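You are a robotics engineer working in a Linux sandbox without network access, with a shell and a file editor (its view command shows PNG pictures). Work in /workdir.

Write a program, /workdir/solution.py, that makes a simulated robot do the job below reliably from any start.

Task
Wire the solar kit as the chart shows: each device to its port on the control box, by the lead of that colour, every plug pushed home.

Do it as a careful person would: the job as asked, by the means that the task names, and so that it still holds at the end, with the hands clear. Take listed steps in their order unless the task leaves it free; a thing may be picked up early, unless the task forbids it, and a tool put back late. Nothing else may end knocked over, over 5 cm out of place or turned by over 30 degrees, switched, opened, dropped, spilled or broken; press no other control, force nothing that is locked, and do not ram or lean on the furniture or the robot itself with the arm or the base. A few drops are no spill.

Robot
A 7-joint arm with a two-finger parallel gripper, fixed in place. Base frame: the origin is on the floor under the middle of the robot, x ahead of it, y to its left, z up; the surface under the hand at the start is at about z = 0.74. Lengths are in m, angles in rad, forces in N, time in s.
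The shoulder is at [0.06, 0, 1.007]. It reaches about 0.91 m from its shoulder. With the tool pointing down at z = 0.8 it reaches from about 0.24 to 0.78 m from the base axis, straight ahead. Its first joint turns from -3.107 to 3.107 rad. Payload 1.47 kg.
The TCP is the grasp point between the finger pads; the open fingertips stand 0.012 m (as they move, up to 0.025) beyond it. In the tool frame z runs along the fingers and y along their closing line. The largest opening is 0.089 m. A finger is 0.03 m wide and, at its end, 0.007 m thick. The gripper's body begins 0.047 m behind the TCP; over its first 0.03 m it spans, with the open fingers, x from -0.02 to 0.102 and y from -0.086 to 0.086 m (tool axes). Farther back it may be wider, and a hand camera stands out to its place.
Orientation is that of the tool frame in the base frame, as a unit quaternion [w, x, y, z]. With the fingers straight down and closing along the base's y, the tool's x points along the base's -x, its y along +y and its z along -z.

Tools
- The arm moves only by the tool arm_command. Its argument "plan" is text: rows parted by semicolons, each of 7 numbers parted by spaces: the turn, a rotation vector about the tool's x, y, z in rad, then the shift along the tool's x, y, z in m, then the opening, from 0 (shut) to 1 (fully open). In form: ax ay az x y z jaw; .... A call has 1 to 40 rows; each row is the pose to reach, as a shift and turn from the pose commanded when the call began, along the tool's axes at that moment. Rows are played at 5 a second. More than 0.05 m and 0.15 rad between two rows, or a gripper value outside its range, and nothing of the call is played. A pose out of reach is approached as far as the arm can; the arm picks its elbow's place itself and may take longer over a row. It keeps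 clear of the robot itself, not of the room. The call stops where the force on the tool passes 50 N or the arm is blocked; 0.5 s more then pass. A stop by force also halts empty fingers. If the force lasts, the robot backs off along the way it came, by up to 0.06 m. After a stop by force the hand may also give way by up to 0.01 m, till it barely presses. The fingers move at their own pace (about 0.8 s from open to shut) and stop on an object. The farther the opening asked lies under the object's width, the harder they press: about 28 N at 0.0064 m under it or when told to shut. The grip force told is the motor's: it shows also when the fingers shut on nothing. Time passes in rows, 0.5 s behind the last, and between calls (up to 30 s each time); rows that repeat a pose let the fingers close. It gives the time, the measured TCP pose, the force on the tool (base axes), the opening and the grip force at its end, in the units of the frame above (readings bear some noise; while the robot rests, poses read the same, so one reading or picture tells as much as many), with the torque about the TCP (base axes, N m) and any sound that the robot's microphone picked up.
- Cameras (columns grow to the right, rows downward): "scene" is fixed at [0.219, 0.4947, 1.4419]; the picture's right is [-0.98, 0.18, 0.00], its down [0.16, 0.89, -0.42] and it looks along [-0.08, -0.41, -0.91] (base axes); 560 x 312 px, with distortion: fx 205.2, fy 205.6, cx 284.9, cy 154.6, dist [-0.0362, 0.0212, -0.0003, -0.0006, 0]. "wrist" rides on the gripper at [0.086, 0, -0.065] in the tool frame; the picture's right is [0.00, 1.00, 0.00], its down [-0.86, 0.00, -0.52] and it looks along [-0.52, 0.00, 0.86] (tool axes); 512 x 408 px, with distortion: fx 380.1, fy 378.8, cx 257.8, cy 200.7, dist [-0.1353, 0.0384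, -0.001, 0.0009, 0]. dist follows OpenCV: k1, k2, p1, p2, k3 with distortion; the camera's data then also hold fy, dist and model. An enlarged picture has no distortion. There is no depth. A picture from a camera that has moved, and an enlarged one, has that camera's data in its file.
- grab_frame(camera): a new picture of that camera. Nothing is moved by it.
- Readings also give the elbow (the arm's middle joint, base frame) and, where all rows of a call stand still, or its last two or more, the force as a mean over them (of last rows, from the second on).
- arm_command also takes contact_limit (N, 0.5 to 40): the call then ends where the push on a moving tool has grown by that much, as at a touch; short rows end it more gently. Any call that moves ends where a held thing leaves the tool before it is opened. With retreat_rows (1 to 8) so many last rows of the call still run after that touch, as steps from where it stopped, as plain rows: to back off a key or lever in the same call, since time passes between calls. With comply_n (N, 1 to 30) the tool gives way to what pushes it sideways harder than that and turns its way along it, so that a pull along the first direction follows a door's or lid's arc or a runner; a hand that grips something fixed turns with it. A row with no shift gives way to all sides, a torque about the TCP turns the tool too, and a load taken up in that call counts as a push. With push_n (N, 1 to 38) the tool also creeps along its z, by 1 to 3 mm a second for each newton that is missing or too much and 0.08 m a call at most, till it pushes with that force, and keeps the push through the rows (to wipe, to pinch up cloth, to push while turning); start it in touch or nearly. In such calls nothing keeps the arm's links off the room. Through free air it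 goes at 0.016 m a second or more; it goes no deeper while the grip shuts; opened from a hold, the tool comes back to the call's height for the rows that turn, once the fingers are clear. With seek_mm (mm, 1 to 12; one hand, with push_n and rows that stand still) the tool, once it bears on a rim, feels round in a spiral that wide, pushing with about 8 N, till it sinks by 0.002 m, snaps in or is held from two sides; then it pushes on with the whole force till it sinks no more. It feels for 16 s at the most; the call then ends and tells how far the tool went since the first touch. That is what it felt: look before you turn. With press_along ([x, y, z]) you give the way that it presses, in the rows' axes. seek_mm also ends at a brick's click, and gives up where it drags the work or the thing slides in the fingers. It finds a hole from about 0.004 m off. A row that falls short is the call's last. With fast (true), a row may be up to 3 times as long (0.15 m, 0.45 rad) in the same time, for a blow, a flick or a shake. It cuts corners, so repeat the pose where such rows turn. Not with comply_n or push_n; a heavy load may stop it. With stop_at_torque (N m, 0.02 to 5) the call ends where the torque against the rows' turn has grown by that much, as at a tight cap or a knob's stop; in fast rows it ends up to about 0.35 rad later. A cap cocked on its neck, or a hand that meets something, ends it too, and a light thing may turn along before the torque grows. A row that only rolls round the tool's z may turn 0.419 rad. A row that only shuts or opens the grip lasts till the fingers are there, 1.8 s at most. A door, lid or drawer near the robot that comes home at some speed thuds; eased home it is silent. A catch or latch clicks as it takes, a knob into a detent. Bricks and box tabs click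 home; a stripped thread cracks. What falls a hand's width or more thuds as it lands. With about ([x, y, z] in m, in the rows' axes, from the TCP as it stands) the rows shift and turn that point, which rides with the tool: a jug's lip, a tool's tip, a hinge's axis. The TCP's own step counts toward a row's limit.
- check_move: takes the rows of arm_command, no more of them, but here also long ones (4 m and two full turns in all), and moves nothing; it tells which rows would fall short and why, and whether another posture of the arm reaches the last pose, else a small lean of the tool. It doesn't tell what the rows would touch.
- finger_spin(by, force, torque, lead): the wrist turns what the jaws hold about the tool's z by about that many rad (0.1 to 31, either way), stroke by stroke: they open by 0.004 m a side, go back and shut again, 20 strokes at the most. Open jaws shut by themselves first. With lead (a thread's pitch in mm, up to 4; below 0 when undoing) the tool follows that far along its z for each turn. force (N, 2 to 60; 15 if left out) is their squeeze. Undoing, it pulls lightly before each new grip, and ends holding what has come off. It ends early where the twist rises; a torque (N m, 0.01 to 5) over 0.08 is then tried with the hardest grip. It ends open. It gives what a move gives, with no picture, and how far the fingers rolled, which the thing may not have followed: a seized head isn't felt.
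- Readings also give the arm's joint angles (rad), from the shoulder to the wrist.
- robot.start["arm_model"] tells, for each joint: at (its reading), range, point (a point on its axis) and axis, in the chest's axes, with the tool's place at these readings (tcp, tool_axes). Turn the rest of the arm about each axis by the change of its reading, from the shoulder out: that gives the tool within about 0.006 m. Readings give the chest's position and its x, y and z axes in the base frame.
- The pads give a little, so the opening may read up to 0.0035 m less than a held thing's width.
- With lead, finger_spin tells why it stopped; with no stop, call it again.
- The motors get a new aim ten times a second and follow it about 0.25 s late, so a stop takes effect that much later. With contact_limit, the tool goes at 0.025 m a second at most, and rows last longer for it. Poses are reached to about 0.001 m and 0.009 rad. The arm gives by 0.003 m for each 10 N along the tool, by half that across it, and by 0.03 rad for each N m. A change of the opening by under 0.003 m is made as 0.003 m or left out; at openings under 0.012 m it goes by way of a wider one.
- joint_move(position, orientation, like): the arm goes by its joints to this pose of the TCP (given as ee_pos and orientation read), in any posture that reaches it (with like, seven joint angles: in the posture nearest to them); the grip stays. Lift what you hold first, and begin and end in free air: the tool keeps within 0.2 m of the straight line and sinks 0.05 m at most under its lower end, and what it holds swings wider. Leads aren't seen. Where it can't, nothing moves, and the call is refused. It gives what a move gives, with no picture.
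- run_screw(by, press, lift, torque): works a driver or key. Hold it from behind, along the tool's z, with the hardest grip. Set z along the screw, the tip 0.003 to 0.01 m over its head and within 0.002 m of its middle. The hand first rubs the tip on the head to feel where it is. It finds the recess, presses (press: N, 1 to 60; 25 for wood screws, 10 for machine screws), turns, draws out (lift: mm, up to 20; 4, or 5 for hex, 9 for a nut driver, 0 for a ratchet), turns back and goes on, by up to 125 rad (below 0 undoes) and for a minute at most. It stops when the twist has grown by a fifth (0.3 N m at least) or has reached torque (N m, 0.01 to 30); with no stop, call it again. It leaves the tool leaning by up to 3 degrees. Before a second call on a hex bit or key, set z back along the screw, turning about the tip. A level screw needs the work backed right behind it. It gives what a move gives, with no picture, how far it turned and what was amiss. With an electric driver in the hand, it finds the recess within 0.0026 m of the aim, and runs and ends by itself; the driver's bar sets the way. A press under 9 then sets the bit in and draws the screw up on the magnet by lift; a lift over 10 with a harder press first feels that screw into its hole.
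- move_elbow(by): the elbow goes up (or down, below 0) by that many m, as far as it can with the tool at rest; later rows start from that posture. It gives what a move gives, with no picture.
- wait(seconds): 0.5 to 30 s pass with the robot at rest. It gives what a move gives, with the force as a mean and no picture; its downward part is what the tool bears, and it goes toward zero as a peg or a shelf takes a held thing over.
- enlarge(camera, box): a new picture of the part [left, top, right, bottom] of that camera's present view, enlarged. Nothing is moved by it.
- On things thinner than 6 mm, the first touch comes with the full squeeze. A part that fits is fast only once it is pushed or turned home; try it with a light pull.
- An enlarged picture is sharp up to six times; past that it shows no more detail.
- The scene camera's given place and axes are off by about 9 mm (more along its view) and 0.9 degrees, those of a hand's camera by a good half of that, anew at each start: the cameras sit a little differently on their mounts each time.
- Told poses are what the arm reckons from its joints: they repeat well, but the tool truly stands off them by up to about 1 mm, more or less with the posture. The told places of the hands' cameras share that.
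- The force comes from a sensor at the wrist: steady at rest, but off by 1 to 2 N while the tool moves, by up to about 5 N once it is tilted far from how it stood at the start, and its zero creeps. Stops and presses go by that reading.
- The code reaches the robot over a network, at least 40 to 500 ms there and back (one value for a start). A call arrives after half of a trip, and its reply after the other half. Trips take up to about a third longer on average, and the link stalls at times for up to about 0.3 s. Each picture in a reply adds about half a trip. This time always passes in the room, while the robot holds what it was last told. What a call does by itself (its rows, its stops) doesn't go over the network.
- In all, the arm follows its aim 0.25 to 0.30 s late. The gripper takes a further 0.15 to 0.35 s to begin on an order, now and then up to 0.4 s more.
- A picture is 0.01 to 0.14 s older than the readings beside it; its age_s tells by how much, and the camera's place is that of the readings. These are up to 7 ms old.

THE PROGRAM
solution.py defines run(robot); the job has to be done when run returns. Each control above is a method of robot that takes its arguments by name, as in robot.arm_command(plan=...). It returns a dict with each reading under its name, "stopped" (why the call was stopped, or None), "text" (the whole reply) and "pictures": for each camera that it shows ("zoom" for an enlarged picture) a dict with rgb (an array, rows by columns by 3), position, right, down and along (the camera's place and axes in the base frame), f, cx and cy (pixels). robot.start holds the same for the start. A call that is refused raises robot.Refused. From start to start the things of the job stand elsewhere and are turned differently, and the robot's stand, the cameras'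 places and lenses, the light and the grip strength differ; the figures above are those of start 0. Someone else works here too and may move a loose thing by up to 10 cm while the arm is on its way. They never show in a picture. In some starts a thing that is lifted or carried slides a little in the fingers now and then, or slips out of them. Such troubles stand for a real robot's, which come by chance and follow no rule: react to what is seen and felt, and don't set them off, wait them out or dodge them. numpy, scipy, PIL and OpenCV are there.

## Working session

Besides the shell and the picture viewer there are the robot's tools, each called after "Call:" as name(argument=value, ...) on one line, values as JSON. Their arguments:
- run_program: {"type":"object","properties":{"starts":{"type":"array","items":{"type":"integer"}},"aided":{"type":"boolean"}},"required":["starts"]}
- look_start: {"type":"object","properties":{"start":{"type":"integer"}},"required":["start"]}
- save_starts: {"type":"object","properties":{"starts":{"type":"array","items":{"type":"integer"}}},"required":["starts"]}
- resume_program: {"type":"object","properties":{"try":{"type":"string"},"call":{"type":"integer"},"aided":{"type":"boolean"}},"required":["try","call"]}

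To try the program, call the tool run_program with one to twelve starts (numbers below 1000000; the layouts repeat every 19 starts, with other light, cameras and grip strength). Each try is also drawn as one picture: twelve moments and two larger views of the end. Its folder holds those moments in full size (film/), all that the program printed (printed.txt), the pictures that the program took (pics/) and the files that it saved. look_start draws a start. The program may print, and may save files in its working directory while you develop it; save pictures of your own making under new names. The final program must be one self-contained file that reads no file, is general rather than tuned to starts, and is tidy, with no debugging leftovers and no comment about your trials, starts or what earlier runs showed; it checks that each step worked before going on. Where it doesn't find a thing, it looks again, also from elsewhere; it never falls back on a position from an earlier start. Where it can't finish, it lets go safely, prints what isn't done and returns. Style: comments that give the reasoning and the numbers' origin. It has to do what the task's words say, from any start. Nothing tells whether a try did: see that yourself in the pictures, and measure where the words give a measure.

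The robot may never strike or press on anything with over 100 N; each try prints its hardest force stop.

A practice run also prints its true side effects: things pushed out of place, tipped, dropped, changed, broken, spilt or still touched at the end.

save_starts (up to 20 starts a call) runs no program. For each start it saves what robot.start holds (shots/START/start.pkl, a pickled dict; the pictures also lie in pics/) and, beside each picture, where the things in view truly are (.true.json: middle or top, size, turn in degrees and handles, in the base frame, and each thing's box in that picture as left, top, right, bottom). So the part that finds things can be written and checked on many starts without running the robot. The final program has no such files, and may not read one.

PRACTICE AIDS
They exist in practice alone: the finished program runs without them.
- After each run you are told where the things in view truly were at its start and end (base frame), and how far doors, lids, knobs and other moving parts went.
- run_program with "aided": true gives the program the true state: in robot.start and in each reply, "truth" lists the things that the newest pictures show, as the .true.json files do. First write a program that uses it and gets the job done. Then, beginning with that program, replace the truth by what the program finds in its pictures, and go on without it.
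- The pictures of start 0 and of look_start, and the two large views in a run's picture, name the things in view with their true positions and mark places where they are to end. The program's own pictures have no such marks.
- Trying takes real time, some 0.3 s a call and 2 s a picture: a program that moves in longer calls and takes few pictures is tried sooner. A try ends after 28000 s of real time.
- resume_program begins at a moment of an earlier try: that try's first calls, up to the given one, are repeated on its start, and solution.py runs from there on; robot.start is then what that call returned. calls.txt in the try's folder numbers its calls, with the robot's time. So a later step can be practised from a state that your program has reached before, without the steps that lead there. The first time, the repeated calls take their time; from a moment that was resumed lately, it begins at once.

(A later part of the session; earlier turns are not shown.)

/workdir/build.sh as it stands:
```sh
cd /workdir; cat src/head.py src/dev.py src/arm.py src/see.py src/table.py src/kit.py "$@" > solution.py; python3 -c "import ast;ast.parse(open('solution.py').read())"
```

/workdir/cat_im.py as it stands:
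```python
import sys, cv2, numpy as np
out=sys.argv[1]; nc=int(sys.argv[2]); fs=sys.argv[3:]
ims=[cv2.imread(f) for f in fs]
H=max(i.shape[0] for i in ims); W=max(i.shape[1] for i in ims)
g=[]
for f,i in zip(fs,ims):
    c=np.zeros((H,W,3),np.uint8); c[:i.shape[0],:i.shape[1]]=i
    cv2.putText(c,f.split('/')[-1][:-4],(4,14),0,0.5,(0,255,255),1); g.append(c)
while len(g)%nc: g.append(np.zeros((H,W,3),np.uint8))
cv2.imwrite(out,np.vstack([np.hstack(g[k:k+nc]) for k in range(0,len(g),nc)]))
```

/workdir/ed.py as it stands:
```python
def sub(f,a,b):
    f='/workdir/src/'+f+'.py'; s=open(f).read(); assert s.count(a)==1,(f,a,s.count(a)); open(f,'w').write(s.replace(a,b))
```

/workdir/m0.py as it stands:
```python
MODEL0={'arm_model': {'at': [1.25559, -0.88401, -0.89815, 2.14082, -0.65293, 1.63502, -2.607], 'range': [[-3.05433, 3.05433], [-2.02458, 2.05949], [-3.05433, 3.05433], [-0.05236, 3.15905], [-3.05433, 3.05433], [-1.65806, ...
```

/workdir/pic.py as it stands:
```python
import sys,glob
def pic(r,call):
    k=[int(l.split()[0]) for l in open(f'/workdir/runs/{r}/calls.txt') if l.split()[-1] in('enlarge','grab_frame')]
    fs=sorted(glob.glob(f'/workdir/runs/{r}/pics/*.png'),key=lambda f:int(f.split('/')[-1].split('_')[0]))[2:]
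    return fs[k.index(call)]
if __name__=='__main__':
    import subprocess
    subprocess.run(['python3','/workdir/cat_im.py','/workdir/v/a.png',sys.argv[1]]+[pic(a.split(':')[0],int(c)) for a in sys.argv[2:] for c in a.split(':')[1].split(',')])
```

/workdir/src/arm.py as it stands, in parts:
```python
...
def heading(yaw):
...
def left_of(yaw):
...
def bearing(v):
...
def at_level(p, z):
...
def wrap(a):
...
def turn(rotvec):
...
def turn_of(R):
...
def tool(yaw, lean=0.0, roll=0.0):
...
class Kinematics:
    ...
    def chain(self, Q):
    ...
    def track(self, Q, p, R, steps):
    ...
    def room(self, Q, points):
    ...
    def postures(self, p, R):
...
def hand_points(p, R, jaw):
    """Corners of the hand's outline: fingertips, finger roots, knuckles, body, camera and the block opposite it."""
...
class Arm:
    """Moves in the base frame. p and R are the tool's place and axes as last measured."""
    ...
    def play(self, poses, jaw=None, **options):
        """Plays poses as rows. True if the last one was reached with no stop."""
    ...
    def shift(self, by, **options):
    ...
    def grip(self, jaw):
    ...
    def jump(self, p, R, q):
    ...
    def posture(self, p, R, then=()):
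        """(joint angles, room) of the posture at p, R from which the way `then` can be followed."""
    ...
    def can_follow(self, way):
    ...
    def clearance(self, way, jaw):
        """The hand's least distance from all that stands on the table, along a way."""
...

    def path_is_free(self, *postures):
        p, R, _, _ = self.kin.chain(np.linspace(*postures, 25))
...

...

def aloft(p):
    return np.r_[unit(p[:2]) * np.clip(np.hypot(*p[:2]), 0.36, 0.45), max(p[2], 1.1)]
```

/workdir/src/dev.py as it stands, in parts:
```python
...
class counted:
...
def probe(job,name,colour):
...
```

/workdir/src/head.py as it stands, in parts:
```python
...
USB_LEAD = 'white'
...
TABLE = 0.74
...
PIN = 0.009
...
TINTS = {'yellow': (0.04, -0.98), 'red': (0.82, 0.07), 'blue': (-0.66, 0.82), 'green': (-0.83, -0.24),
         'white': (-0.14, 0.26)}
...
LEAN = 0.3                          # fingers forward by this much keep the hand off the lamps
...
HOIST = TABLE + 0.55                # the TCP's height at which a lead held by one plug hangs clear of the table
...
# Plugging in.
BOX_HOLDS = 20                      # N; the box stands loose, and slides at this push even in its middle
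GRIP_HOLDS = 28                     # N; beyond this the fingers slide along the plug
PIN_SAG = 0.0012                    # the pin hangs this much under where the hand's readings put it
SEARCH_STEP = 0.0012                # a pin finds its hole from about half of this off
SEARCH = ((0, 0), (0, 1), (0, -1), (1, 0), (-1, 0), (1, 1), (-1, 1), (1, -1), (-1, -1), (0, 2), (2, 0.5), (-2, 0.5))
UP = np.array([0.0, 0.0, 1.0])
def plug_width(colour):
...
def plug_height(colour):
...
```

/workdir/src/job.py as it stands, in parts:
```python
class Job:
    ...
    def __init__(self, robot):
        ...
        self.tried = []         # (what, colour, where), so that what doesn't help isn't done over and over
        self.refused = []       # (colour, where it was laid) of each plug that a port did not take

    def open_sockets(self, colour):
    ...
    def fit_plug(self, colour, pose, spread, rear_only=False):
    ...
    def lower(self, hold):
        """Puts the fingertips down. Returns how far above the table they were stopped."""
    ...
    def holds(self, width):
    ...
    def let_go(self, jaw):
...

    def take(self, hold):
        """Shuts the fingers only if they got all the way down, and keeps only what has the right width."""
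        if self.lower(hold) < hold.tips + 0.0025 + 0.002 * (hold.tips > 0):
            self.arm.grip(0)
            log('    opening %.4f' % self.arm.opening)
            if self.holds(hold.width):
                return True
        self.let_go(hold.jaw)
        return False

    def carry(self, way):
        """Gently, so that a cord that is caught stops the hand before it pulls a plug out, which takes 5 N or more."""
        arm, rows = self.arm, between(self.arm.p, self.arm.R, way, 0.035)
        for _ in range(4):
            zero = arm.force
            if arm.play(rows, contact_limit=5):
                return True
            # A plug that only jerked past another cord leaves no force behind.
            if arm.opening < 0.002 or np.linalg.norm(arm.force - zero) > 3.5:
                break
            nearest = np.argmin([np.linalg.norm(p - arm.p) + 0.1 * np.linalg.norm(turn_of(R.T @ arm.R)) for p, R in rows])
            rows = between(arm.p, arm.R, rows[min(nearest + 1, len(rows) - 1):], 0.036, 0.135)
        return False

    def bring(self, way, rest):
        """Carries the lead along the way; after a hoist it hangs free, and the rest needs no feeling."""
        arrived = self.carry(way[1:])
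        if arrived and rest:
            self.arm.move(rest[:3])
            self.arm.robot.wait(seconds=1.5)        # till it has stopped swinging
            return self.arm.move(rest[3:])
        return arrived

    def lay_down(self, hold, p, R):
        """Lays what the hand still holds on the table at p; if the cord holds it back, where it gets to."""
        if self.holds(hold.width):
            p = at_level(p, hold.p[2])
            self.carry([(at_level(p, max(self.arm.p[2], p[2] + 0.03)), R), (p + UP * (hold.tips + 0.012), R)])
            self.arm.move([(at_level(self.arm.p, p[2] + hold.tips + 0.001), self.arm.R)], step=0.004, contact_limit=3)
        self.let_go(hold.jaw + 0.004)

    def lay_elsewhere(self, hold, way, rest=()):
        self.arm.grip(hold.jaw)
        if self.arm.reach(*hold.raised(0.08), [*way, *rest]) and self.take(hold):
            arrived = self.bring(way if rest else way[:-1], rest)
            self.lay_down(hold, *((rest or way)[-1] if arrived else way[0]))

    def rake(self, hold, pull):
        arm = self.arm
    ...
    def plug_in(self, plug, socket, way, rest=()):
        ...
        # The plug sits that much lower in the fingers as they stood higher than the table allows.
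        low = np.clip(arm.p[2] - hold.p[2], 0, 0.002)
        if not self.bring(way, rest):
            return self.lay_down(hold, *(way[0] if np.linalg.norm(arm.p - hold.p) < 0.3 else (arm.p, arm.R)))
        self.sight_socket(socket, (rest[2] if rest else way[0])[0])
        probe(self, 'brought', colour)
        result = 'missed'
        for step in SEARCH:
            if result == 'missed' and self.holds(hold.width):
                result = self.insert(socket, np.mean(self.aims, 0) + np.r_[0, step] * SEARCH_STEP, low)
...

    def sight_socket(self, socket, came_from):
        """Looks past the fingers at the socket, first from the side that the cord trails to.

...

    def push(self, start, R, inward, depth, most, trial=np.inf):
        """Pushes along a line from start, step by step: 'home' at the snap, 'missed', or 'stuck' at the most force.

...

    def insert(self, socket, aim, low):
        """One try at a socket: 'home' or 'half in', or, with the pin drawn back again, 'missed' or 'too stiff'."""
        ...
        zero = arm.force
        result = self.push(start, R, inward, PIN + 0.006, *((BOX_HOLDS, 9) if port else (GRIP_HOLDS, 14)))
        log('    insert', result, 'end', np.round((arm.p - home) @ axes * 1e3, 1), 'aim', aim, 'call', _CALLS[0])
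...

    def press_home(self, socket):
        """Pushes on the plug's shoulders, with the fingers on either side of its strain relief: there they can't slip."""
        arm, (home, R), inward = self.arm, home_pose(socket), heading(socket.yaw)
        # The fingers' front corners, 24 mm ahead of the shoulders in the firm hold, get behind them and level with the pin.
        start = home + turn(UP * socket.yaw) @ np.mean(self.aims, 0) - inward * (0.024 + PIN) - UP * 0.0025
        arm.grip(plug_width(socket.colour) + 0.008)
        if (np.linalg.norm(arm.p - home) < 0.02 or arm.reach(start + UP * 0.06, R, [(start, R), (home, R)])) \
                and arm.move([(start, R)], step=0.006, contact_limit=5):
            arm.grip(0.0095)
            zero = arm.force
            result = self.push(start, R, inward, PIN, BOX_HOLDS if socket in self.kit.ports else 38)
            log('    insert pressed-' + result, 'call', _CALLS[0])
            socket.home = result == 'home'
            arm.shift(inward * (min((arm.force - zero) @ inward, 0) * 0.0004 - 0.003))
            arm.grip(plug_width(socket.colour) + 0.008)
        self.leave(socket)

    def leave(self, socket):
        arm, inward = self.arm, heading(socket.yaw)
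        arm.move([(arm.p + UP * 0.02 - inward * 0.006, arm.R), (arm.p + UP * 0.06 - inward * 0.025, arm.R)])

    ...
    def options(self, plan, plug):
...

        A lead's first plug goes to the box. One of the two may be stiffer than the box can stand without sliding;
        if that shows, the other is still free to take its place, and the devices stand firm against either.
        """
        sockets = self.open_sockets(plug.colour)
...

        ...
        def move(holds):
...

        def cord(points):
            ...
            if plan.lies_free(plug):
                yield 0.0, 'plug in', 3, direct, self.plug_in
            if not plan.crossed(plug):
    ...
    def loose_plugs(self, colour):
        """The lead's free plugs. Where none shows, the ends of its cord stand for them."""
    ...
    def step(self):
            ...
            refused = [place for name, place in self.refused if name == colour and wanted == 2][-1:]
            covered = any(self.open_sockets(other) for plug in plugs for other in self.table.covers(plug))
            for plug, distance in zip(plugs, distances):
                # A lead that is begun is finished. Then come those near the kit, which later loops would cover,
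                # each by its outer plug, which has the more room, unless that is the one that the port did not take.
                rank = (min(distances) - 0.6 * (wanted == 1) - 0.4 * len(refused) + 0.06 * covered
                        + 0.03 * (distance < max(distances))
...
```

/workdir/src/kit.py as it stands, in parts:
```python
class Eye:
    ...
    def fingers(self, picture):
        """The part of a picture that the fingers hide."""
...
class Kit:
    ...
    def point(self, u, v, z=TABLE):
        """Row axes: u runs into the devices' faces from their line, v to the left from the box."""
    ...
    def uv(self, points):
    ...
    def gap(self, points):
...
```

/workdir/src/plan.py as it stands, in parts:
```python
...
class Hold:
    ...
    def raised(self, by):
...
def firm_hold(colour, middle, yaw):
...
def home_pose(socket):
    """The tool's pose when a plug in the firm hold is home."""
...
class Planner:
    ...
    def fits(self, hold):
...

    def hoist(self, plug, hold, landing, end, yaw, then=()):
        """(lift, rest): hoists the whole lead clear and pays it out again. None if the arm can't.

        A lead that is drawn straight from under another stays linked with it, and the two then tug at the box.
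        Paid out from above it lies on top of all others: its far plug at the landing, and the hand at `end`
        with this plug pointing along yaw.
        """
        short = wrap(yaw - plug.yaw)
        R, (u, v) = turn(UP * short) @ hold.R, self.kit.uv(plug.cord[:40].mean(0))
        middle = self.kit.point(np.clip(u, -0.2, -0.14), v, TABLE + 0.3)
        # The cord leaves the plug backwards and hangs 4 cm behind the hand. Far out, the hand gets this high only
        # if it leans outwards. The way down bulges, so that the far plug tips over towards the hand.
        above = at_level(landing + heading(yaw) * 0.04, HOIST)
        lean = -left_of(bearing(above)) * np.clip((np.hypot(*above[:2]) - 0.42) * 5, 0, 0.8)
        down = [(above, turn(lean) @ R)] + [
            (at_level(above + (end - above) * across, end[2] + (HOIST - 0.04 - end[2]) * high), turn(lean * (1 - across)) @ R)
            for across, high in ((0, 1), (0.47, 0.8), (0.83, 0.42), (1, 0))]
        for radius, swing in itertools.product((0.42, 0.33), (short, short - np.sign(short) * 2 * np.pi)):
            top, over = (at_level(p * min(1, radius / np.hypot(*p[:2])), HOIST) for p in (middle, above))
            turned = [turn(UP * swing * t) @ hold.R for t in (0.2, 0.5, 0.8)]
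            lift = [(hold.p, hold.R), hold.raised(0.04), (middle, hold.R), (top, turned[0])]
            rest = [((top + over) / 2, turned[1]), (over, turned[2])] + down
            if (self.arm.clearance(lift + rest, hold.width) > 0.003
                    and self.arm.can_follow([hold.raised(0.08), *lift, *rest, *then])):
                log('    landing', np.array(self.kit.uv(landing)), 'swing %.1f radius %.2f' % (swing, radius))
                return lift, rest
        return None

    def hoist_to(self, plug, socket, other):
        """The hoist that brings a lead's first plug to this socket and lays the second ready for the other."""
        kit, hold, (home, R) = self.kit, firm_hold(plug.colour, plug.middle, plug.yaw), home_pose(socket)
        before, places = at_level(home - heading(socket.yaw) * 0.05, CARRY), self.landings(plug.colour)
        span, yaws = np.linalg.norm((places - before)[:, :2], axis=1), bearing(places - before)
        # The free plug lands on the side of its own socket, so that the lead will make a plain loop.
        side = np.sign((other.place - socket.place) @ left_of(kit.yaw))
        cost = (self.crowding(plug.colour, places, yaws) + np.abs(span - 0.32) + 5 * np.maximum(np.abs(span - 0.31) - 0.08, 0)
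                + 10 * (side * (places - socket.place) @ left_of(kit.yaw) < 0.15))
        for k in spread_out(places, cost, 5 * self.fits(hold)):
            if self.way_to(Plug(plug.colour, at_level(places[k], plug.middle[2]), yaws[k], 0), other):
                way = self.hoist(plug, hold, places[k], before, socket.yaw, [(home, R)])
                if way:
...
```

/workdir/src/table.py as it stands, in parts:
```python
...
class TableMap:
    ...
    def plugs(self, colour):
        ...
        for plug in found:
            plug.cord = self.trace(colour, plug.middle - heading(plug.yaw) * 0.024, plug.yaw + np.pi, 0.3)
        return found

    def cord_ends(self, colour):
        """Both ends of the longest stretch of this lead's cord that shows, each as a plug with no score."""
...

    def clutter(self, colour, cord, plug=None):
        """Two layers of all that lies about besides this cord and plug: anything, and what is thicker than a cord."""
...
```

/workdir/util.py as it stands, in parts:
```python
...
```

Call:
resume_program(try="025_start28", call=46)

```text
start 28: the program ran to its end; ended at 136 s after 11 calls; force stops 0; side effects: solar white lead a is still touched; picture: runs/027_start28/film.png
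truly, at the start (base frame, m): yellow lead middle [0.375, 0.084, 0.746]; yellow plug middle [0.364, -0.055, 0.746], turned -174.0 degrees; yellow plug middle [0.408, -0.05, 0.746], turned -174.0 degrees; red lead middle [0.308, -0.259, 0.742]; red plug middle [0.277, -0.123, 0.746], turned 3.0 degrees; red plug middle [0.322, -0.12, 0.746], turned 3.0 degrees; blue lead middle [0.358, 0.191, 0.742]; blue plug middle [0.313, 0.059, 0.746], turned 170.0 degrees; blue plug middle [0.357, 0.052, 0.746], turned 170.0 degrees; green lead middle [0.514, 0.111, 0.742]; green plug middle [0.456, -0.011, 0.746], turned 156.0 degrees; green plug middle [0.497, -0.03, 0.746], turned 156.0 degrees; white lead middle [0.465, -0.308, 0.742]; white plug middle [0.481, -0.17, 0.745], turned -16.0 degrees; white plug middle [0.524, -0.182, 0.745], turned -16.0 degrees; control box middle [0.64, -0.029, 0.793], turned -100.0 degrees
truly, at the end (base frame, m): yellow lead middle [0.375, 0.084, 0.746]; yellow plug middle [0.364, -0.055, 0.746], turned -174.0 degrees; yellow plug middle [0.408, -0.05, 0.746], turned -174.0 degrees; red lead middle [0.307, -0.259, 0.742]; red plug middle [0.277, -0.123, 0.746], turned 3.0 degrees; red plug middle [0.322, -0.12, 0.746], turned 3.0 degrees; blue lead middle [0.358, 0.191, 0.742]; blue plug middle [0.313, 0.059, 0.746], turned 170.0 degrees; green lead middle [0.514, 0.111, 0.742]; green plug middle [0.497, -0.03, 0.746], turned 156.0 degrees; white lead middle [0.423, -0.168, 0.765]; white plug middle [0.559, -0.093, 0.776], turned -100.0 degrees; white plug middle [0.405, -0.373, 0.745], turned 1.0 degrees; control box middle [0.64, -0.029, 0.793], turned -100.0 degrees; wiring chart middle [0.83, -0.011, 0.891], turned -92.0 degrees
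6.3:2,-1,3 7.6:4,-0,4 8.8:7,1,6 9.2:8,1,4 9.8:11,1,4 12.7:9,2,4 14.3:9,1,5 SNAP z 0.4
```

```bash
cd /workdir && cat > ex22.py <<'EOF'
def run(robot):
    robot.start.update(MODEL0); robot=counted(robot); arm=Arm(robot); arm.jaw=0
    yaw=0.5636; R=tool(yaw,LEAN); inward=heading(yaw); A=turn(UP*yaw); start=p0=arm.p.copy()
    h=firm_hold('white',np.zeros(3),yaw); lever=inward*0.032-UP*(h.p[2]-TABLE-0.0055); local=R.T@lever
    arm.play([(start,R)]*2); zero=arm.force; zt=np.array(arm.reply['ft_torque']); out=[]
    def state():
        f=arm.force-zero; pin=arm.p+arm.R@local-lever
        return f,-f@inward,(pin-p0)@inward
    def go(rv,want):
        nonlocal start
        f,push,gone=state(); down=np.clip(push-7,0,12)
        if push>2: start=start+np.clip((f+push*inward-UP*down)*0.00015,-0.0005,0.0005)
        R1=turn(A@np.array(rv,float))@R
        arm.play([(start+inward*(gone+np.clip((want-push)*0.0004,-0.001,0.0018))+lever-R1@local,R1)]*2)
        f,push,gone=state(); t=(np.array(arm.reply['ft_torque'])-zt-np.cross(arm.R@local,f))@A
        if push>9: out.append('%s%.1f:%.0f,%.0f,%.0f t%s'%(''.join('%+d'%(v*100) for v in rv)+' ' if any(rv) else '',gone*1e3,push,(f@A)[1],f[2],','.join('%.0f'%(v*100) for v in t)))
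        return arm.snaps or gone>0.017
    for _ in range(12):
        if go((0,0,0),20) or state()[1]>17: break
    for rv in ((0,.05,0),(0,.1,0),(0,0,0),(0,-.05,0),(0,-.1,0),(0,0,0),(.05,0,0),(.1,0,0),(0,0,0),(-.05,0,0),(-.1,0,0),(0,0,0),(0,0,.05),(0,0,0),(0,0,-.05),(0,0,0)):
        if go(rv,20): break
    print(' | '.join(out),'snaps',arm.snaps)
    probe(type('J',(),dict(arm=arm)),'end','white'); print(open('log.txt').read()[-90:])
EOF
sh build.sh m0.py ex22.py
```

```text
(no output)
```

Call:
resume_program(try="025_start21", call=193, aided=true)

```text
start 21: the program crashed; ended at 474 s after 0 calls; force stops 0; side effects: solar red lead a on the floor; solar white lead a is still touched; picture: runs/028_start21/film.png
truly, at the start (base frame, m): yellow lead middle [0.224, 0.468, 0.742]; red lead middle [0.499, 0.171, 0.744]; red plug middle [0.361, 0.168, 0.746], turned 81.0 degrees; red plug middle [0.363, 0.19, 0.746], turned 93.0 degrees; blue lead middle [0.074, 0.46, 0.742]; green lead middle [0.281, 0.55, 0.742]; white lead middle [0.477, 0.231, 0.744]; white plug middle [0.39, 0.335, 0.745], turned 32.0 degrees; white plug middle [0.425, 0.363, 0.745], turned 29.0 degrees
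truly, at the end (base frame, m): red lead middle [0.223, 0.138, 0.03]; blue lead middle [0.074, 0.46, 0.742]; green lead middle [0.456, 0.271, 0.755]; green plug middle [0.45, 0.434, 0.776], turned -57.0 degrees; green plug middle [0.629, 0.276, 0.776], turned 135.0 degrees; white lead middle [0.432, 0.266, 0.754]; white plug middle [0.459, 0.396, 0.776], turned -58.0 degrees; white plug middle [0.59, 0.127, 0.745], turned 61.0 degrees; control box middle [0.488, 0.504, 0.793], turned -58.0 degrees; wiring chart middle [0.616, 0.67, 0.891], turned -41.0 degrees
Traceback (most recent call last):
  File "solution.py", line 940, in run
    h=firm_hold('white',np.zeros(3),yaw); lever=inward*0.032-UP*(h.p[2]-TABLE-0.0055); local=R.T@lever
      ^^^^^^^^^
NameError: name 'firm_hold' is not defined
```

```bash
cd /workdir && sh build.sh src/plan.py m0.py ex22.py
```

```text
(no output)
```

Call:
resume_program(try="025_start21", call=193, aided=true)

```text
start 21: the program ran to its end; ended at 492 s after 14 calls; force stops 0; side effects: solar red lead a on the floor; solar white lead a is still touched; picture: runs/029_start21/film.png
truly, at the start (base frame, m): yellow lead middle [0.224, 0.468, 0.742]; red lead middle [0.499, 0.171, 0.744]; red plug middle [0.361, 0.168, 0.746], turned 81.0 degrees; red plug middle [0.363, 0.19, 0.746], turned 93.0 degrees; blue lead middle [0.074, 0.46, 0.742]; green lead middle [0.281, 0.55, 0.742]; white lead middle [0.477, 0.231, 0.744]; white plug middle [0.39, 0.335, 0.745], turned 32.0 degrees; white plug middle [0.425, 0.363, 0.745], turned 29.0 degrees
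truly, at the end (base frame, m): yellow lead middle [0.222, 0.519, 0.757]; red lead middle [0.223, 0.138, 0.03]; green lead middle [0.456, 0.271, 0.755]; green plug middle [0.45, 0.434, 0.776], turned -57.0 degrees; green plug middle [0.629, 0.276, 0.776], turned 135.0 degrees; white lead middle [0.435, 0.269, 0.757]; white plug middle [0.47, 0.402, 0.776], turned -58.0 degrees; white plug middle [0.59, 0.127, 0.745], turned 61.0 degrees; control box middle [0.488, 0.504, 0.793], turned -58.0 degrees; wiring chart middle [0.616, 0.67, 0.891], turned -41.0 degrees
8.1:12,-1,-2 t-11,3,-5 | 8.3:16,-3,1 t4,2,-0 | 8.9:20,-4,6 t-17,6,-0 | +0+5+0 12.0:13,0,4 t-6,5,-4 | +0+10+0 13.6:15,0,7 t-6,4,6 snaps 1
      HEARD : snap 13
    PROBE end [-0.1 -0.2 -0.9] yaw 0 tilt 91 z [0.77, 0.782]
```

```bash
cd /workdir && grep -A1 -E "call (379|595|820|282) real" runs/025_start21/log.txt | grep fit; grep -A1 -E "call (459) real" runs/025_start20/log.txt | grep fit; c(){ grep -A2 "call $2 real" runs/$1/log.txt | grep -m1 fit | sed 's/.*call //'; }; python3 pic.py 3 025_start21:$(c 025_start21 379),$(c 025_start21 595),$(c 025_start21 820),$(c 025_start21 282) 025_start20:$(c 025_start20 459),$(c 025_start20 570); python3 -c "
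import cv2; i=cv2.imread('/workdir/v/a.png'); cv2.imwrite('/workdir/v/a.png',cv2.resize(i,None,fx=.65,fy=.65,interpolation=cv2.INTER_AREA))"; cat > t17.py <<'EOF'
exec(open('t16.py').read().split("if __name__")[0])
for f in ('025_start21/state_595','025_start21/state_870','025_start21/state_176','025_start20/state_056'):
    job=restore('runs/%s.pkl'%f)
    print(f,[(c[0],np.round(job.kit.uv(p.middle),2).tolist(),round(float(p.score),2),len(p.cord),job.table.covers(p)) for c in TINTS for p in job.table.plugs(c) if job.open_sockets(c)])
EOF
python3 t17.py
```

```text
    fit [ 0.0058 -0.0021 -0.0051] mismatch 0.48 call 382
    fit [-0.      0.0001 -0.0004] mismatch 1.00 call 598
    fit [-0.0214  0.0105  0.    ] mismatch 0.61 call 823
    fit [-0.0014 -0.0011 -0.0037] mismatch 0.17 call 464
025_start21/state_595 [('b', [-0.3, 0.11], 1.38, 75, set()), ('b', [-0.25, 0.11], 1.38, 75, set()), ('w', [-0.09, -0.06], 1.41, 75, set()), ('w', [-0.33, 0.07], 1.2, 4, set()), ('w', [-0.13, -0.25], 1.13, 22, set()), ('w', [-0.33, 0.09], 1.06, 8, set())]
025_start21/state_870 [('w', [-0.17, -0.15], 1.43, 75, set()), ('w', [-0.33, 0.07], 1.24, 4, set()), ('w', [-0.33, 0.09], 1.05, 6, set())]
025_start21/state_176 [('r', [-0.26, -0.14], 1.42, 75, {'white'}), ('r', [-0.28, -0.16], 1.41, 75, {'white'}), ('b', [-0.25, 0.11], 1.37, 75, set()), ('b', [-0.3, 0.11], 1.34, 75, set()), ('w', [-0.13, -0.07], 1.43, 75, {'green', 'red'}), ('w', [-0.1, -0.07], 1.41, 75, {'red'}), ('w', [-0.33, 0.06], 1.05, 22, set()), ('w', [-0.33, 0.29], 0.99, 9, set())]
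025_start20/state_056 [('y', [-0.17, -0.05], 1.27, 75, set()), ('y', [-0.13, -0.07], 1.25, 75, {'green'}), ('r', [-0.26, -0.15], 1.42, 75, set()), ('r', [-0.22, -0.13], 1.41, 75, {'white'}), ('b', [-0.26, 0.1], 1.37, 75, set()), ('b', [-0.22, 0.09], 1.37, 75, set()), ('g', [-0.05, 0.09], 1.35, 21, set()), ('g', [-0.09, 0.11], 1.31, 55, set()), ('w', [-0.07, -0.17], 1.43, 75, {'red'}), ('w', [-0.03, -0.19], 1.41, 75, set()), ('w', [-0.33, 0.3], 1.03, 2, set()), ('w', [-0.32, 0.08], 1.03, 4, set())]Traceback (most recent call last):
  File "/workdir/pic.py", line 8, in <module>
    subprocess.run(['python3','/workdir/cat_im.py','/workdir/v/a.png',sys.argv[1]]+[pic(a.split(':')[0],int(c)) for a in sys.argv[2:] for c in a.split(':')[1].split(',')])
                                                                                    ~~~^^^^^^^^^^^^^^^^^^^^^^^^
  File "/workdir/pic.py", line 5, in pic
    return fs[k.index(call)]
              ~~~~~~~^^^^^^
ValueError: 382 is not in list
```

View /workdir/v/a.png

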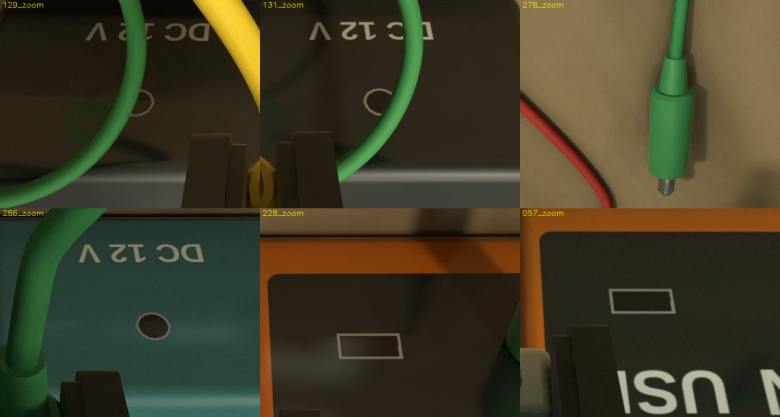

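```bash
cd /workdir && python3 - <<'EOF'
import cv2,numpy as np
from pic import pic
def near(r,c,kind='enlarge'):
    k=[int(l.split()[0]) for l in open(f'runs/{r}/calls.txt') if l.split()[-1]==kind]
    return pic(r,max(x for x in k if x<=c))
a=[cv2.resize(cv2.imread(near(r,c)),(320,256),interpolation=cv2.INTER_AREA) for r,c in (('025_start21',382),('025_start21',823),('025_start21',288),('025_start20',464))]
w=cv2.imread('runs/025_start21/pics/000_wrist.png')
k=[int(l.split()[0]) for l in open('runs/025_start21/calls.txt') if l.split()[-1]=='grab_frame' and int(l.split()[0])<30]
ws=[cv2.imread(pic('025_start21',c)) for c in k[1:4]]
w=max(ws,key=lambda i:((i[...,2]>120)&(i[...,1]<60)).sum()); y,x=np.median(np.argwhere((w[...,2]>120)&(w[...,1]<60)),0).astype(int)
w=cv2.resize(cv2.getRectSubPix(w,(170,170),(int(x),int(y))),(512,512),interpolation=cv2.INTER_CUBIC)
cv2.imwrite('v/a.png',np.hstack([np.vstack([np.hstack(a[:2]),np.hstack(a[2:])]),w]))
EOF
```

```text
(no output)
```

View /workdir/v/a.png

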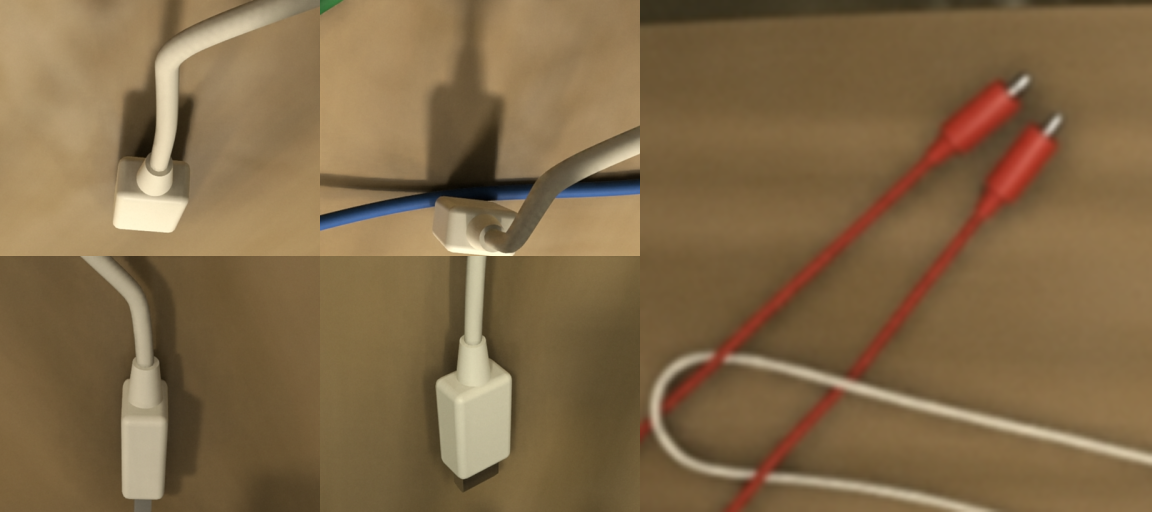

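```bash
cd /workdir && python3 - <<'EOF'
from ed import sub
def cut(f,a,b,new):
    f='/workdir/src/'+f+'.py'; s=open(f).read(); i=s.index(a); j=s.index(b,i); open(f,'w').write(s[:i]+new+s[j:])
# --- reach
cut('arm','    def path_is_free(','def aloft','''    def path_is_free(self, q0, q1, margin=0.03):
        """Whether the hand keeps its distance while the joints go evenly from one posture to another."""
        p, R, _, _ = self.kin.chain(np.linspace(q0, q1, 25))
        points = [hand_points(*pose, self.jaw) for pose in zip(p, R)]
        gaps = np.array([min(self.gap(hand), hand[:, 2].min() - TABLE - 0.02) for hand in points])
        return gaps.min() > min(margin, gaps[0] - 0.004, gaps[-1] - 0.004)

    def stopovers(self, p, R, q):
        """(p, R, posture) in the open, from which the last bit to the posture q at p, R is short and free."""
        for part in (0.3, 0.6, 1.0):
            over = p + (aloft(p) - p) * part
            Q, ok, points = self.kin.track(q[None], over, R, 8)
            if ok[0] and self.kin.room(Q, points)[0] > 0.02 and np.abs(Q[0] - q).max() < 1.2:
                yield over, R, Q[0]
        for axes in (R, tool(bearing(-R[:, 0]))):
            for via in sorted(self.kin.postures(aloft(p), axes), key=lambda via: np.abs(via - q).max())[:9:3]:
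                yield aloft(p), axes, via

    def reach(self, p, R, then=()):
        """Takes the hand to p, R by its joints, by way of the open air if need be."""
        q = self.posture(p, R, then)[0]
        if q is None:
            return False
        for again in (False, True):
            if again:
                self.move([(aloft(self.p), self.R)])
            if self.path_is_free(self.q, q) and self.jump(p, R, q):
                return True
            for over, axes, via in self.stopovers(p, R, q):
                if (self.path_is_free(self.q, via) and self.path_is_free(via, q, 0.008)
                        and self.jump(over, axes, via) and self.jump(p, R, q)):
                    return True
        log('      NOREACH', p)
        return False


''')
# --- hoist
cut('plan','    def hoist(self','    def hoist_to','''    def hoist(self, plug, hold, landing, end, yaw, then=()):
        """(lift, rest): hoists the whole lead clear and pays it out again. None if the arm can't.

        A lead that is drawn straight from under another stays linked with it, and the two then tug at the box.
        Paid out from above it lies on top of all others: its far plug at the landing, and the hand at `end`
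        with this plug pointing along yaw. All of it is done over the table's middle, in case anything falls.
        """
        (u, v), travel = self.kit.uv(plug.cord[:40].mean(0)), bearing(end - landing)
        middle = self.kit.point(np.clip(u, -0.17, -0.13), np.clip(v, -0.28, 0.24), TABLE + 0.3)
        flip = wrap(bearing(-hold.R[:, 0]) - plug.yaw)

        def leaning(p, pointing, share=1.0):
            """Far out, the hand gets to the top only if it leans outwards."""
            lean = share * np.clip((np.hypot(*p[:2]) - 0.42) * 5, 0, 0.8)
            return p, turn(-left_of(bearing(p)) * lean) @ tool(pointing + flip)

        # Paid out straight behind the hand, the cord gets no twist, and the far plug comes to lie flat; the
        # lean twists it by as much as it is. Where the joints don't allow this, a round plug may land any way up.
        lean = np.clip((np.hypot(*landing[:2]) - 0.42) * 5, 0, 0.8) * np.sin(travel - bearing(landing))
        aside = wrap(travel - yaw)
        for part in (1.0, 0.7) if plug.colour == USB_LEAD else (1.0, 0.5, 0.0):
            pointing = yaw + part * (aside + lean)
            # The cord hangs 4 cm behind the hand. The way down bulges, so that the far plug tips over towards the hand.
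            above, top = at_level(landing + heading(pointing) * 0.04, HOIST), at_level(middle, HOIST)
            down = [leaning(above, pointing)] + [
                leaning(at_level(above + (end - above) * across, end[2] + (HOIST - 0.04 - end[2]) * high),
                        yaw + part * (aside * still + lean * (1 - across)), 1 - across)
                for across, high, still in ((0, 1, 1), (0.47, 0.8, 1), (0.83, 0.42, 0.5))]
            down.append((end, turn(UP * (yaw - plug.yaw)) @ hold.R))
            short = wrap(pointing - plug.yaw)
            for swing in (short, short - np.sign(short) * 2 * np.pi):
                turned = [leaning(top + (above - top) * way, plug.yaw + swing * t) for way, t in ((0, 0.2), (0.3, 0.45), (0.6, 0.7))]
                lift, rest = [(hold.p, hold.R), hold.raised(0.04), (middle, hold.R), turned[0]], turned[1:] + down
                if (self.arm.clearance(lift + rest, hold.width) > 0.003
                        and self.arm.can_follow([hold.raised(0.08), *lift, *rest, *then])):
                    log('    landing', np.array(self.kit.uv(landing)), 'swing %.1f part %.1f' % (swing, part))
                    return lift, rest
        return None

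''')
# --- push
cut('job','    def push(self','    def insert(','''    def push(self, start, R, inward, depth, most, port, wiggles=WIGGLES):
        """Pushes along a line from start, step by step: 'home' at the snap, 'missed', or 'stuck' in the hole.

        The arm gives by about 0.5 mm for each newton and sags as it does, so each step aims anew at the line, a
        little above it, and the line follows the push of the hole's chamfer. A pin that jams is rocked about its
        tip. At a port the pin also bears down: each newton of that lets the box stand 0.8 N more before it slides.
        """
        arm, snaps, axes = self.arm, self.arm.snaps, turn(UP * bearing(inward))
        tip, tilts = axes @ (0.032, 0, -0.022), itertools.cycle(wiggles)    # the pin's tip from the TCP
        touch, before, tilt, stalls = None, -1.0, np.eye(3), 0
        arm.play([(start, R)] * 2)
        zero = arm.force
        for _ in range(45):
            force = arm.force - zero
            push, gone = -force @ inward, (arm.p + arm.R @ R.T @ tip - tip - start) @ inward
            log('      ', np.round((arm.p + arm.R @ R.T @ tip - tip - start) @ axes * 1e3, 1), np.round(force @ axes, 1), np.round(turn_of(tilt) @ axes, 2)[1:])
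            if arm.snaps > snaps:
                return 'home'
            if touch is None and push > 2:
                touch, start = gone, start + UP * 0.0004
            # On the flat face, 10 N take the hand less than 1.5 mm further.
            inside = touch is not None and gone - touch > 0.0015
            limit = most if inside else 10
            across = force + push * inward - UP * np.clip(push - 7, 0, 12) * (port and inside)
            stalls += push > limit - 1.5
            # If the hand gets well past the pin's length, the box is sliding, or the plug in the fingers.
            if (stalls > (11 if inside else 3) or np.linalg.norm(across) > 11
                    or gone > (depth + 0.004 if touch is None else touch + PIN + 0.002)):
                break
            if touch is not None:
                start = start + np.clip(across * 0.00015, -0.0005, 0.0005)
            if push > 7 and gone - before < 0.0006:
                tilt = turn(axes @ next(tilts))
            before, step = gone, np.clip((limit - push) * 0.0004, -0.001, 0.0018)
            arm.play([(start + inward * (gone + step) + tip - tilt @ tip, tilt @ R)] * 2)
        return 'stuck' if inside else 'missed'

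''')
sub('job',"result = self.push(start, R, inward, PIN + 0.006, *((BOX_HOLDS, 9) if port else (GRIP_HOLDS, 14)))","result = self.push(start, R, inward, PIN + 0.006, GRIP_HOLDS, port)")
cut('job','    def press_home(','    def leave(','''    def press_home(self, socket):
        """Takes the plug by its strain relief and pushes on its shoulders, where the fingers can't slip."""
        arm, (home, R), inward = self.arm, home_pose(socket), heading(socket.yaw)
        # The fingers' front corners, 24 mm ahead of the shoulders in the firm hold, get behind them. A plug that is
        # half in droops by up to 9 mm there, so they go that low, and lift it by half of it.
        start = home + turn(UP * socket.yaw) @ np.mean(self.aims, 0) - inward * (0.022 + PIN) - UP * 0.011
        arm.grip(plug_width(socket.colour) + 0.008)
        if ((np.linalg.norm(arm.p - home) < 0.02 or arm.reach(start + UP * 0.07, R, [(start, R), (home, R)]))
                and arm.move([(start + UP * 0.008, R), (start, R)], step=0.006, contact_limit=8)):
            arm.grip(0)
            zero = arm.force
            result = self.push(start + UP * 0.004, R, inward, PIN + 0.003, 36, socket in self.kit.ports, [(0, 0, 0)])
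            log('    insert pressed-' + result, 'opening %.4f' % arm.opening, 'call', _CALLS[0])
            socket.home = result == 'home'
            arm.shift(inward * min((arm.force - zero) @ inward, 0) * 0.0004)
            arm.grip(plug_width(socket.colour) + 0.008)
        self.leave(socket)

''')
sub('head','''BOX_HOLDS = 20                      # N; the box stands loose, and slides at this push even in its middle
GRIP_HOLDS = 28                     # N; beyond this the fingers slide along the plug
''','''GRIP_HOLDS = 27                     # N; beyond this the fingers slide along the plug
WIGGLES = ((0, 0.05, 0), (0, 0, 0.04), (0, -0.05, 0), (0, 0, -0.04))    # about as much play as a pin has in its hole
''')
# --- carrying
cut('job','    def bring(','    def lay_elsewhere(','''    def bring(self, way, rest):
        """Carries the lead along the way. After a hoist it hangs free: the rest needs no feeling, and if a joint
        runs out up there, the arm may take another posture."""
        arm = self.arm
        if not self.carry(way[1:]) and (arm.reply['stopped'] or not rest):
            return False
        if not rest:
            return True
        if not arm.move(rest[:3]) and (arm.reply['stopped'] or not arm.reach(*rest[2], rest[3:])):
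            return False
        arm.robot.wait(seconds=1.5)         # till it has stopped swinging
        return arm.move(rest[3:])

    def lay_down(self, hold, p, R):
        """Lays what the hand still holds on the table at p; if the cord holds it back, where it gets to."""
        arm, p = self.arm, at_level(p, hold.p[2] + hold.tips)
        if self.holds(hold.width):
            over, low = (at_level(p, np.clip(arm.p[2], p[2] + 0.03, TABLE + 0.3)), R), (p + UP * 0.012, R)
            if not self.carry([over, low]) and not arm.reply['stopped'] and arm.reach(*over, [low]):
                self.carry([low])
            arm.move([(at_level(arm.p, p[2] + 0.001), arm.R)], step=0.004, contact_limit=3)
        self.let_go(hold.jaw + 0.004)

''')
cut('job','    def take(','    def carry(','''    def take(self, hold):
        """Shuts the fingers only if they got all the way down, and keeps only what has the right width."""
        if self.lower(hold) < hold.tips + 0.0025 + 0.002 * (hold.tips > 0):
            self.arm.grip(0)
            log('    opening %.4f' % self.arm.opening)
            if self.holds(hold.width):
                return True
            if hold.width == plug_width(USB_LEAD) and self.arm.opening > 0.009:
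                self.tip_over(hold)
        self.let_go(hold.jaw)
        return False

    def tip_over(self, hold):
        """Lays a USB plug flat that stands on its narrow side: one finger pushes its upper edge over, rising with it.

        The cord's twist may put it back, so the next time it goes the other way.
        """
        arm, jaw, self.tip_side = self.arm, 0.045, -self.tip_side
        for side in (self.tip_side, -self.tip_side):
            across = hold.R[:, 1] * side
            way = [(hold.p + UP * up + across * by, hold.R) for by, up in ((0, 0.005), (0.016, 0.005), (0.036, 0.015))]
            if arm.clearance(way, jaw) > 0.002:
                log('NOTE tip')
                arm.grip(hold.jaw)
                arm.move(way[:1], jaw=jaw)
                arm.move(way[:1] + way, step=0.005, contact_limit=5)
                return arm.shift(UP * 0.02)

''')
sub('job',"""        self.refused = [] ""","""        self.tip_side = 1
        self.refused = [] """)
sub('job',"""            return self.lay_down(hold, *(way[0] if np.linalg.norm(arm.p - hold.p) < 0.3 else (arm.p, arm.R)))
""","""            return self.lay_down(hold, hold.p, hold.R)
""")
sub('job',"""        low = np.clip(arm.p[2] - hold.p[2], 0, 0.002)
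""","""        low = np.clip(arm.p[2] - hold.p[2], 0, 0.002)
""")
sub('job',"""        result = 'missed'
        for step in SEARCH:
""","""        result = 'missed'
        for step in SEARCH[:len(SEARCH) if self.sits_straight(colour) else 1]:
""")
sub('job',"""    def sight_socket(self""","""    def sits_straight(self, colour):
        \"\"\"Whether the plug still sits in the fingers as the firm hold takes it.\"\"\"
        middle = UP * (TABLE + plug_height(colour) / 2)
        hold = firm_hold(colour, middle, 0.0)
        axes = self.arm.R @ hold.R.T
        middle = self.arm.p + axes @ (middle - hold.p)
        x, mismatch = self.fit_plug(colour, lambda x: (middle + axes @ (x[0], 0, x[1]), axes @ turn((0, x[2], 0))),
                                    (0.003, 0.003, 0.15))
        log('    inhand %.1f %.1f %.2f mis %.2f' % (x[0] * 1e3, x[1] * 1e3, x[2], mismatch))
        return True

    def sight_socket(self""")
sub('job',"yield 0.0, 'plug in', 3,","yield 0.0, 'plug in', 2,")
sub('job',"""        A lead's first plug goes to the box. One of the two may be stiffer than the box can stand without sliding;
        if that shows, the other is still free to take its place, and the devices stand firm against either.
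""","""        A lead's first plug goes to the box. One of the two may be stiffer than the box can stand without sliding;
        if that shows, the other is still free to take its place, and the devices stand firm against either.
""")
sub('job',"""            covered = any(self.open_sockets(other) for plug in plugs for other in self.table.covers(plug))
""","""            # A loose lead that lies across this one would be hoisted with it, and one that leans on its device is in the way.
            others = {other for plug in plugs for other in self.table.covers(plug)}.union(
                *(self.table.before(socket) for socket in self.open_sockets(colour) if plugs))
            hindered = any(self.open_sockets(other) for other in others - {colour})
            log('      hindered by', others) if hindered else None
""")
sub('job',"+ 0.06 * covered","+ 0.3 * hindered")
sub('table',"""    def clutter(self""","""    def before(self, socket):
        \"\"\"The colours of the leads that come close to a socket.\"\"\"
        zone = placed(patch((-0.03, -0.004), 0.05), socket.place, socket.yaw)
        return {colour for colour, layer in self.layers.items() if (self.read(layer, zone) > 0.6).sum() > 8}

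    def clutter(self""")
sub('table',"""0.024, plug.yaw + np.pi, 0.3)
        return found
""","""0.024, plug.yaw + np.pi, 0.3)
        # Bright parts of the robot's stand show at the table's front edge, but they have no cord.
        return [plug for plug in found if len(plug.cord) > 30 or (plug.middle - self.corner) @ self.axes[0] > 0.065]
""")
EOF
sh build.sh src/plan.py src/job.py; cat > t18.py <<'EOF'
exec(open('t16.py').read().split("if __name__")[0])
import glob
out=[]
def log(*a,**k): out.append(a[-1].replace('swing ','').replace(' part ','/'))
for r in sys.argv[1:]:
    f=sorted(glob.glob(f'runs/{r}/state_*.pkl'))[0]; job=restore(f); plan=Planner(job.kit,job.table); out.clear(); t=time.time()
    for c in TINTS:
        out.append('| '+c[0])
        for p in job.loose_plugs(c):
            if not plan.fits(firm_hold(c,p.middle,p.yaw)): out.append('nofit')
            elif not plan.hoist_to(p,*job.open_sockets(c)): out.append('NONE')
    print(r,*out,'%.0fs'%(time.time()-t))
EOF
python3 t18.py 025_start20 025_start21 025_start22 025_start24 025_start28 025_start31 023_start4 021_start7 022_start0
```

```text
025_start20 | y 0.1/1.0 0.1/1.0 | r 2.0/1.0 2.2/1.0 | b -3.6/1.0 1.8/0.0 | g 2.1/0.0 nofit | w -0.1/1.0 nofit 4s
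025_start21 | y -0.5/1.0 -0.5/1.0 | r 1.8/1.0 2.0/1.0 | b NONE 1.3/0.0 | g 1.4/0.0 nofit | w -0.1/0.7 0.5/1.0 7s
025_start22 | y 0.2/1.0 0.2/1.0 | r 3.1/1.0 3.1/1.0 | b NONE 1.4/0.0 | g -4.1/1.0 nofit | w nofit -1.0/1.0 6s
025_start24 | y 0.1/1.0 -0.0/1.0 | r 2.6/1.0 2.6/1.0 | b -2.3/1.0 -2.3/1.0 | g -2.8/1.0 nofit | w 0.4/1.0 0.4/1.0 3s
025_start28 | y -0.3/1.0 -0.3/1.0 | r 2.8/1.0 2.9/1.0 | b 1.6/0.0 | g -2.8/1.0 NONE | w 0.6/1.0 nofit 4s
025_start31 | y -0.2/1.0 -0.2/1.0 | r 4.1/1.0 4.1/1.0 | b -2.6/1.0 -2.6/1.0 | g nofit nofit | w 0.1/1.0 0.1/1.0 3s
023_start4 | y -0.9/1.0 -1.0/1.0 | r 3.2/1.0 3.2/1.0 | b -2.6/1.0 -2.6/1.0 | g -2.9/1.0 -3.1/1.0 | w 1.1/1.0 1.1/1.0 3s
021_start7 | y -0.7/1.0 -0.7/1.0 | r 3.2/1.0 3.0/1.0 | b -3.2/1.0 -3.2/1.0 | g nofit -2.8/1.0 | w 0.5/1.0 0.6/1.0 3s
022_start0 | y -0.3/1.0 -0.3/1.0 | r 2.3/1.0 2.3/1.0 | b 1.1/0.0 1.1/0.0 | g -3.0/1.0 -3.0/1.0 | w -0.2/1.0 -0.2/1.0 4s
```

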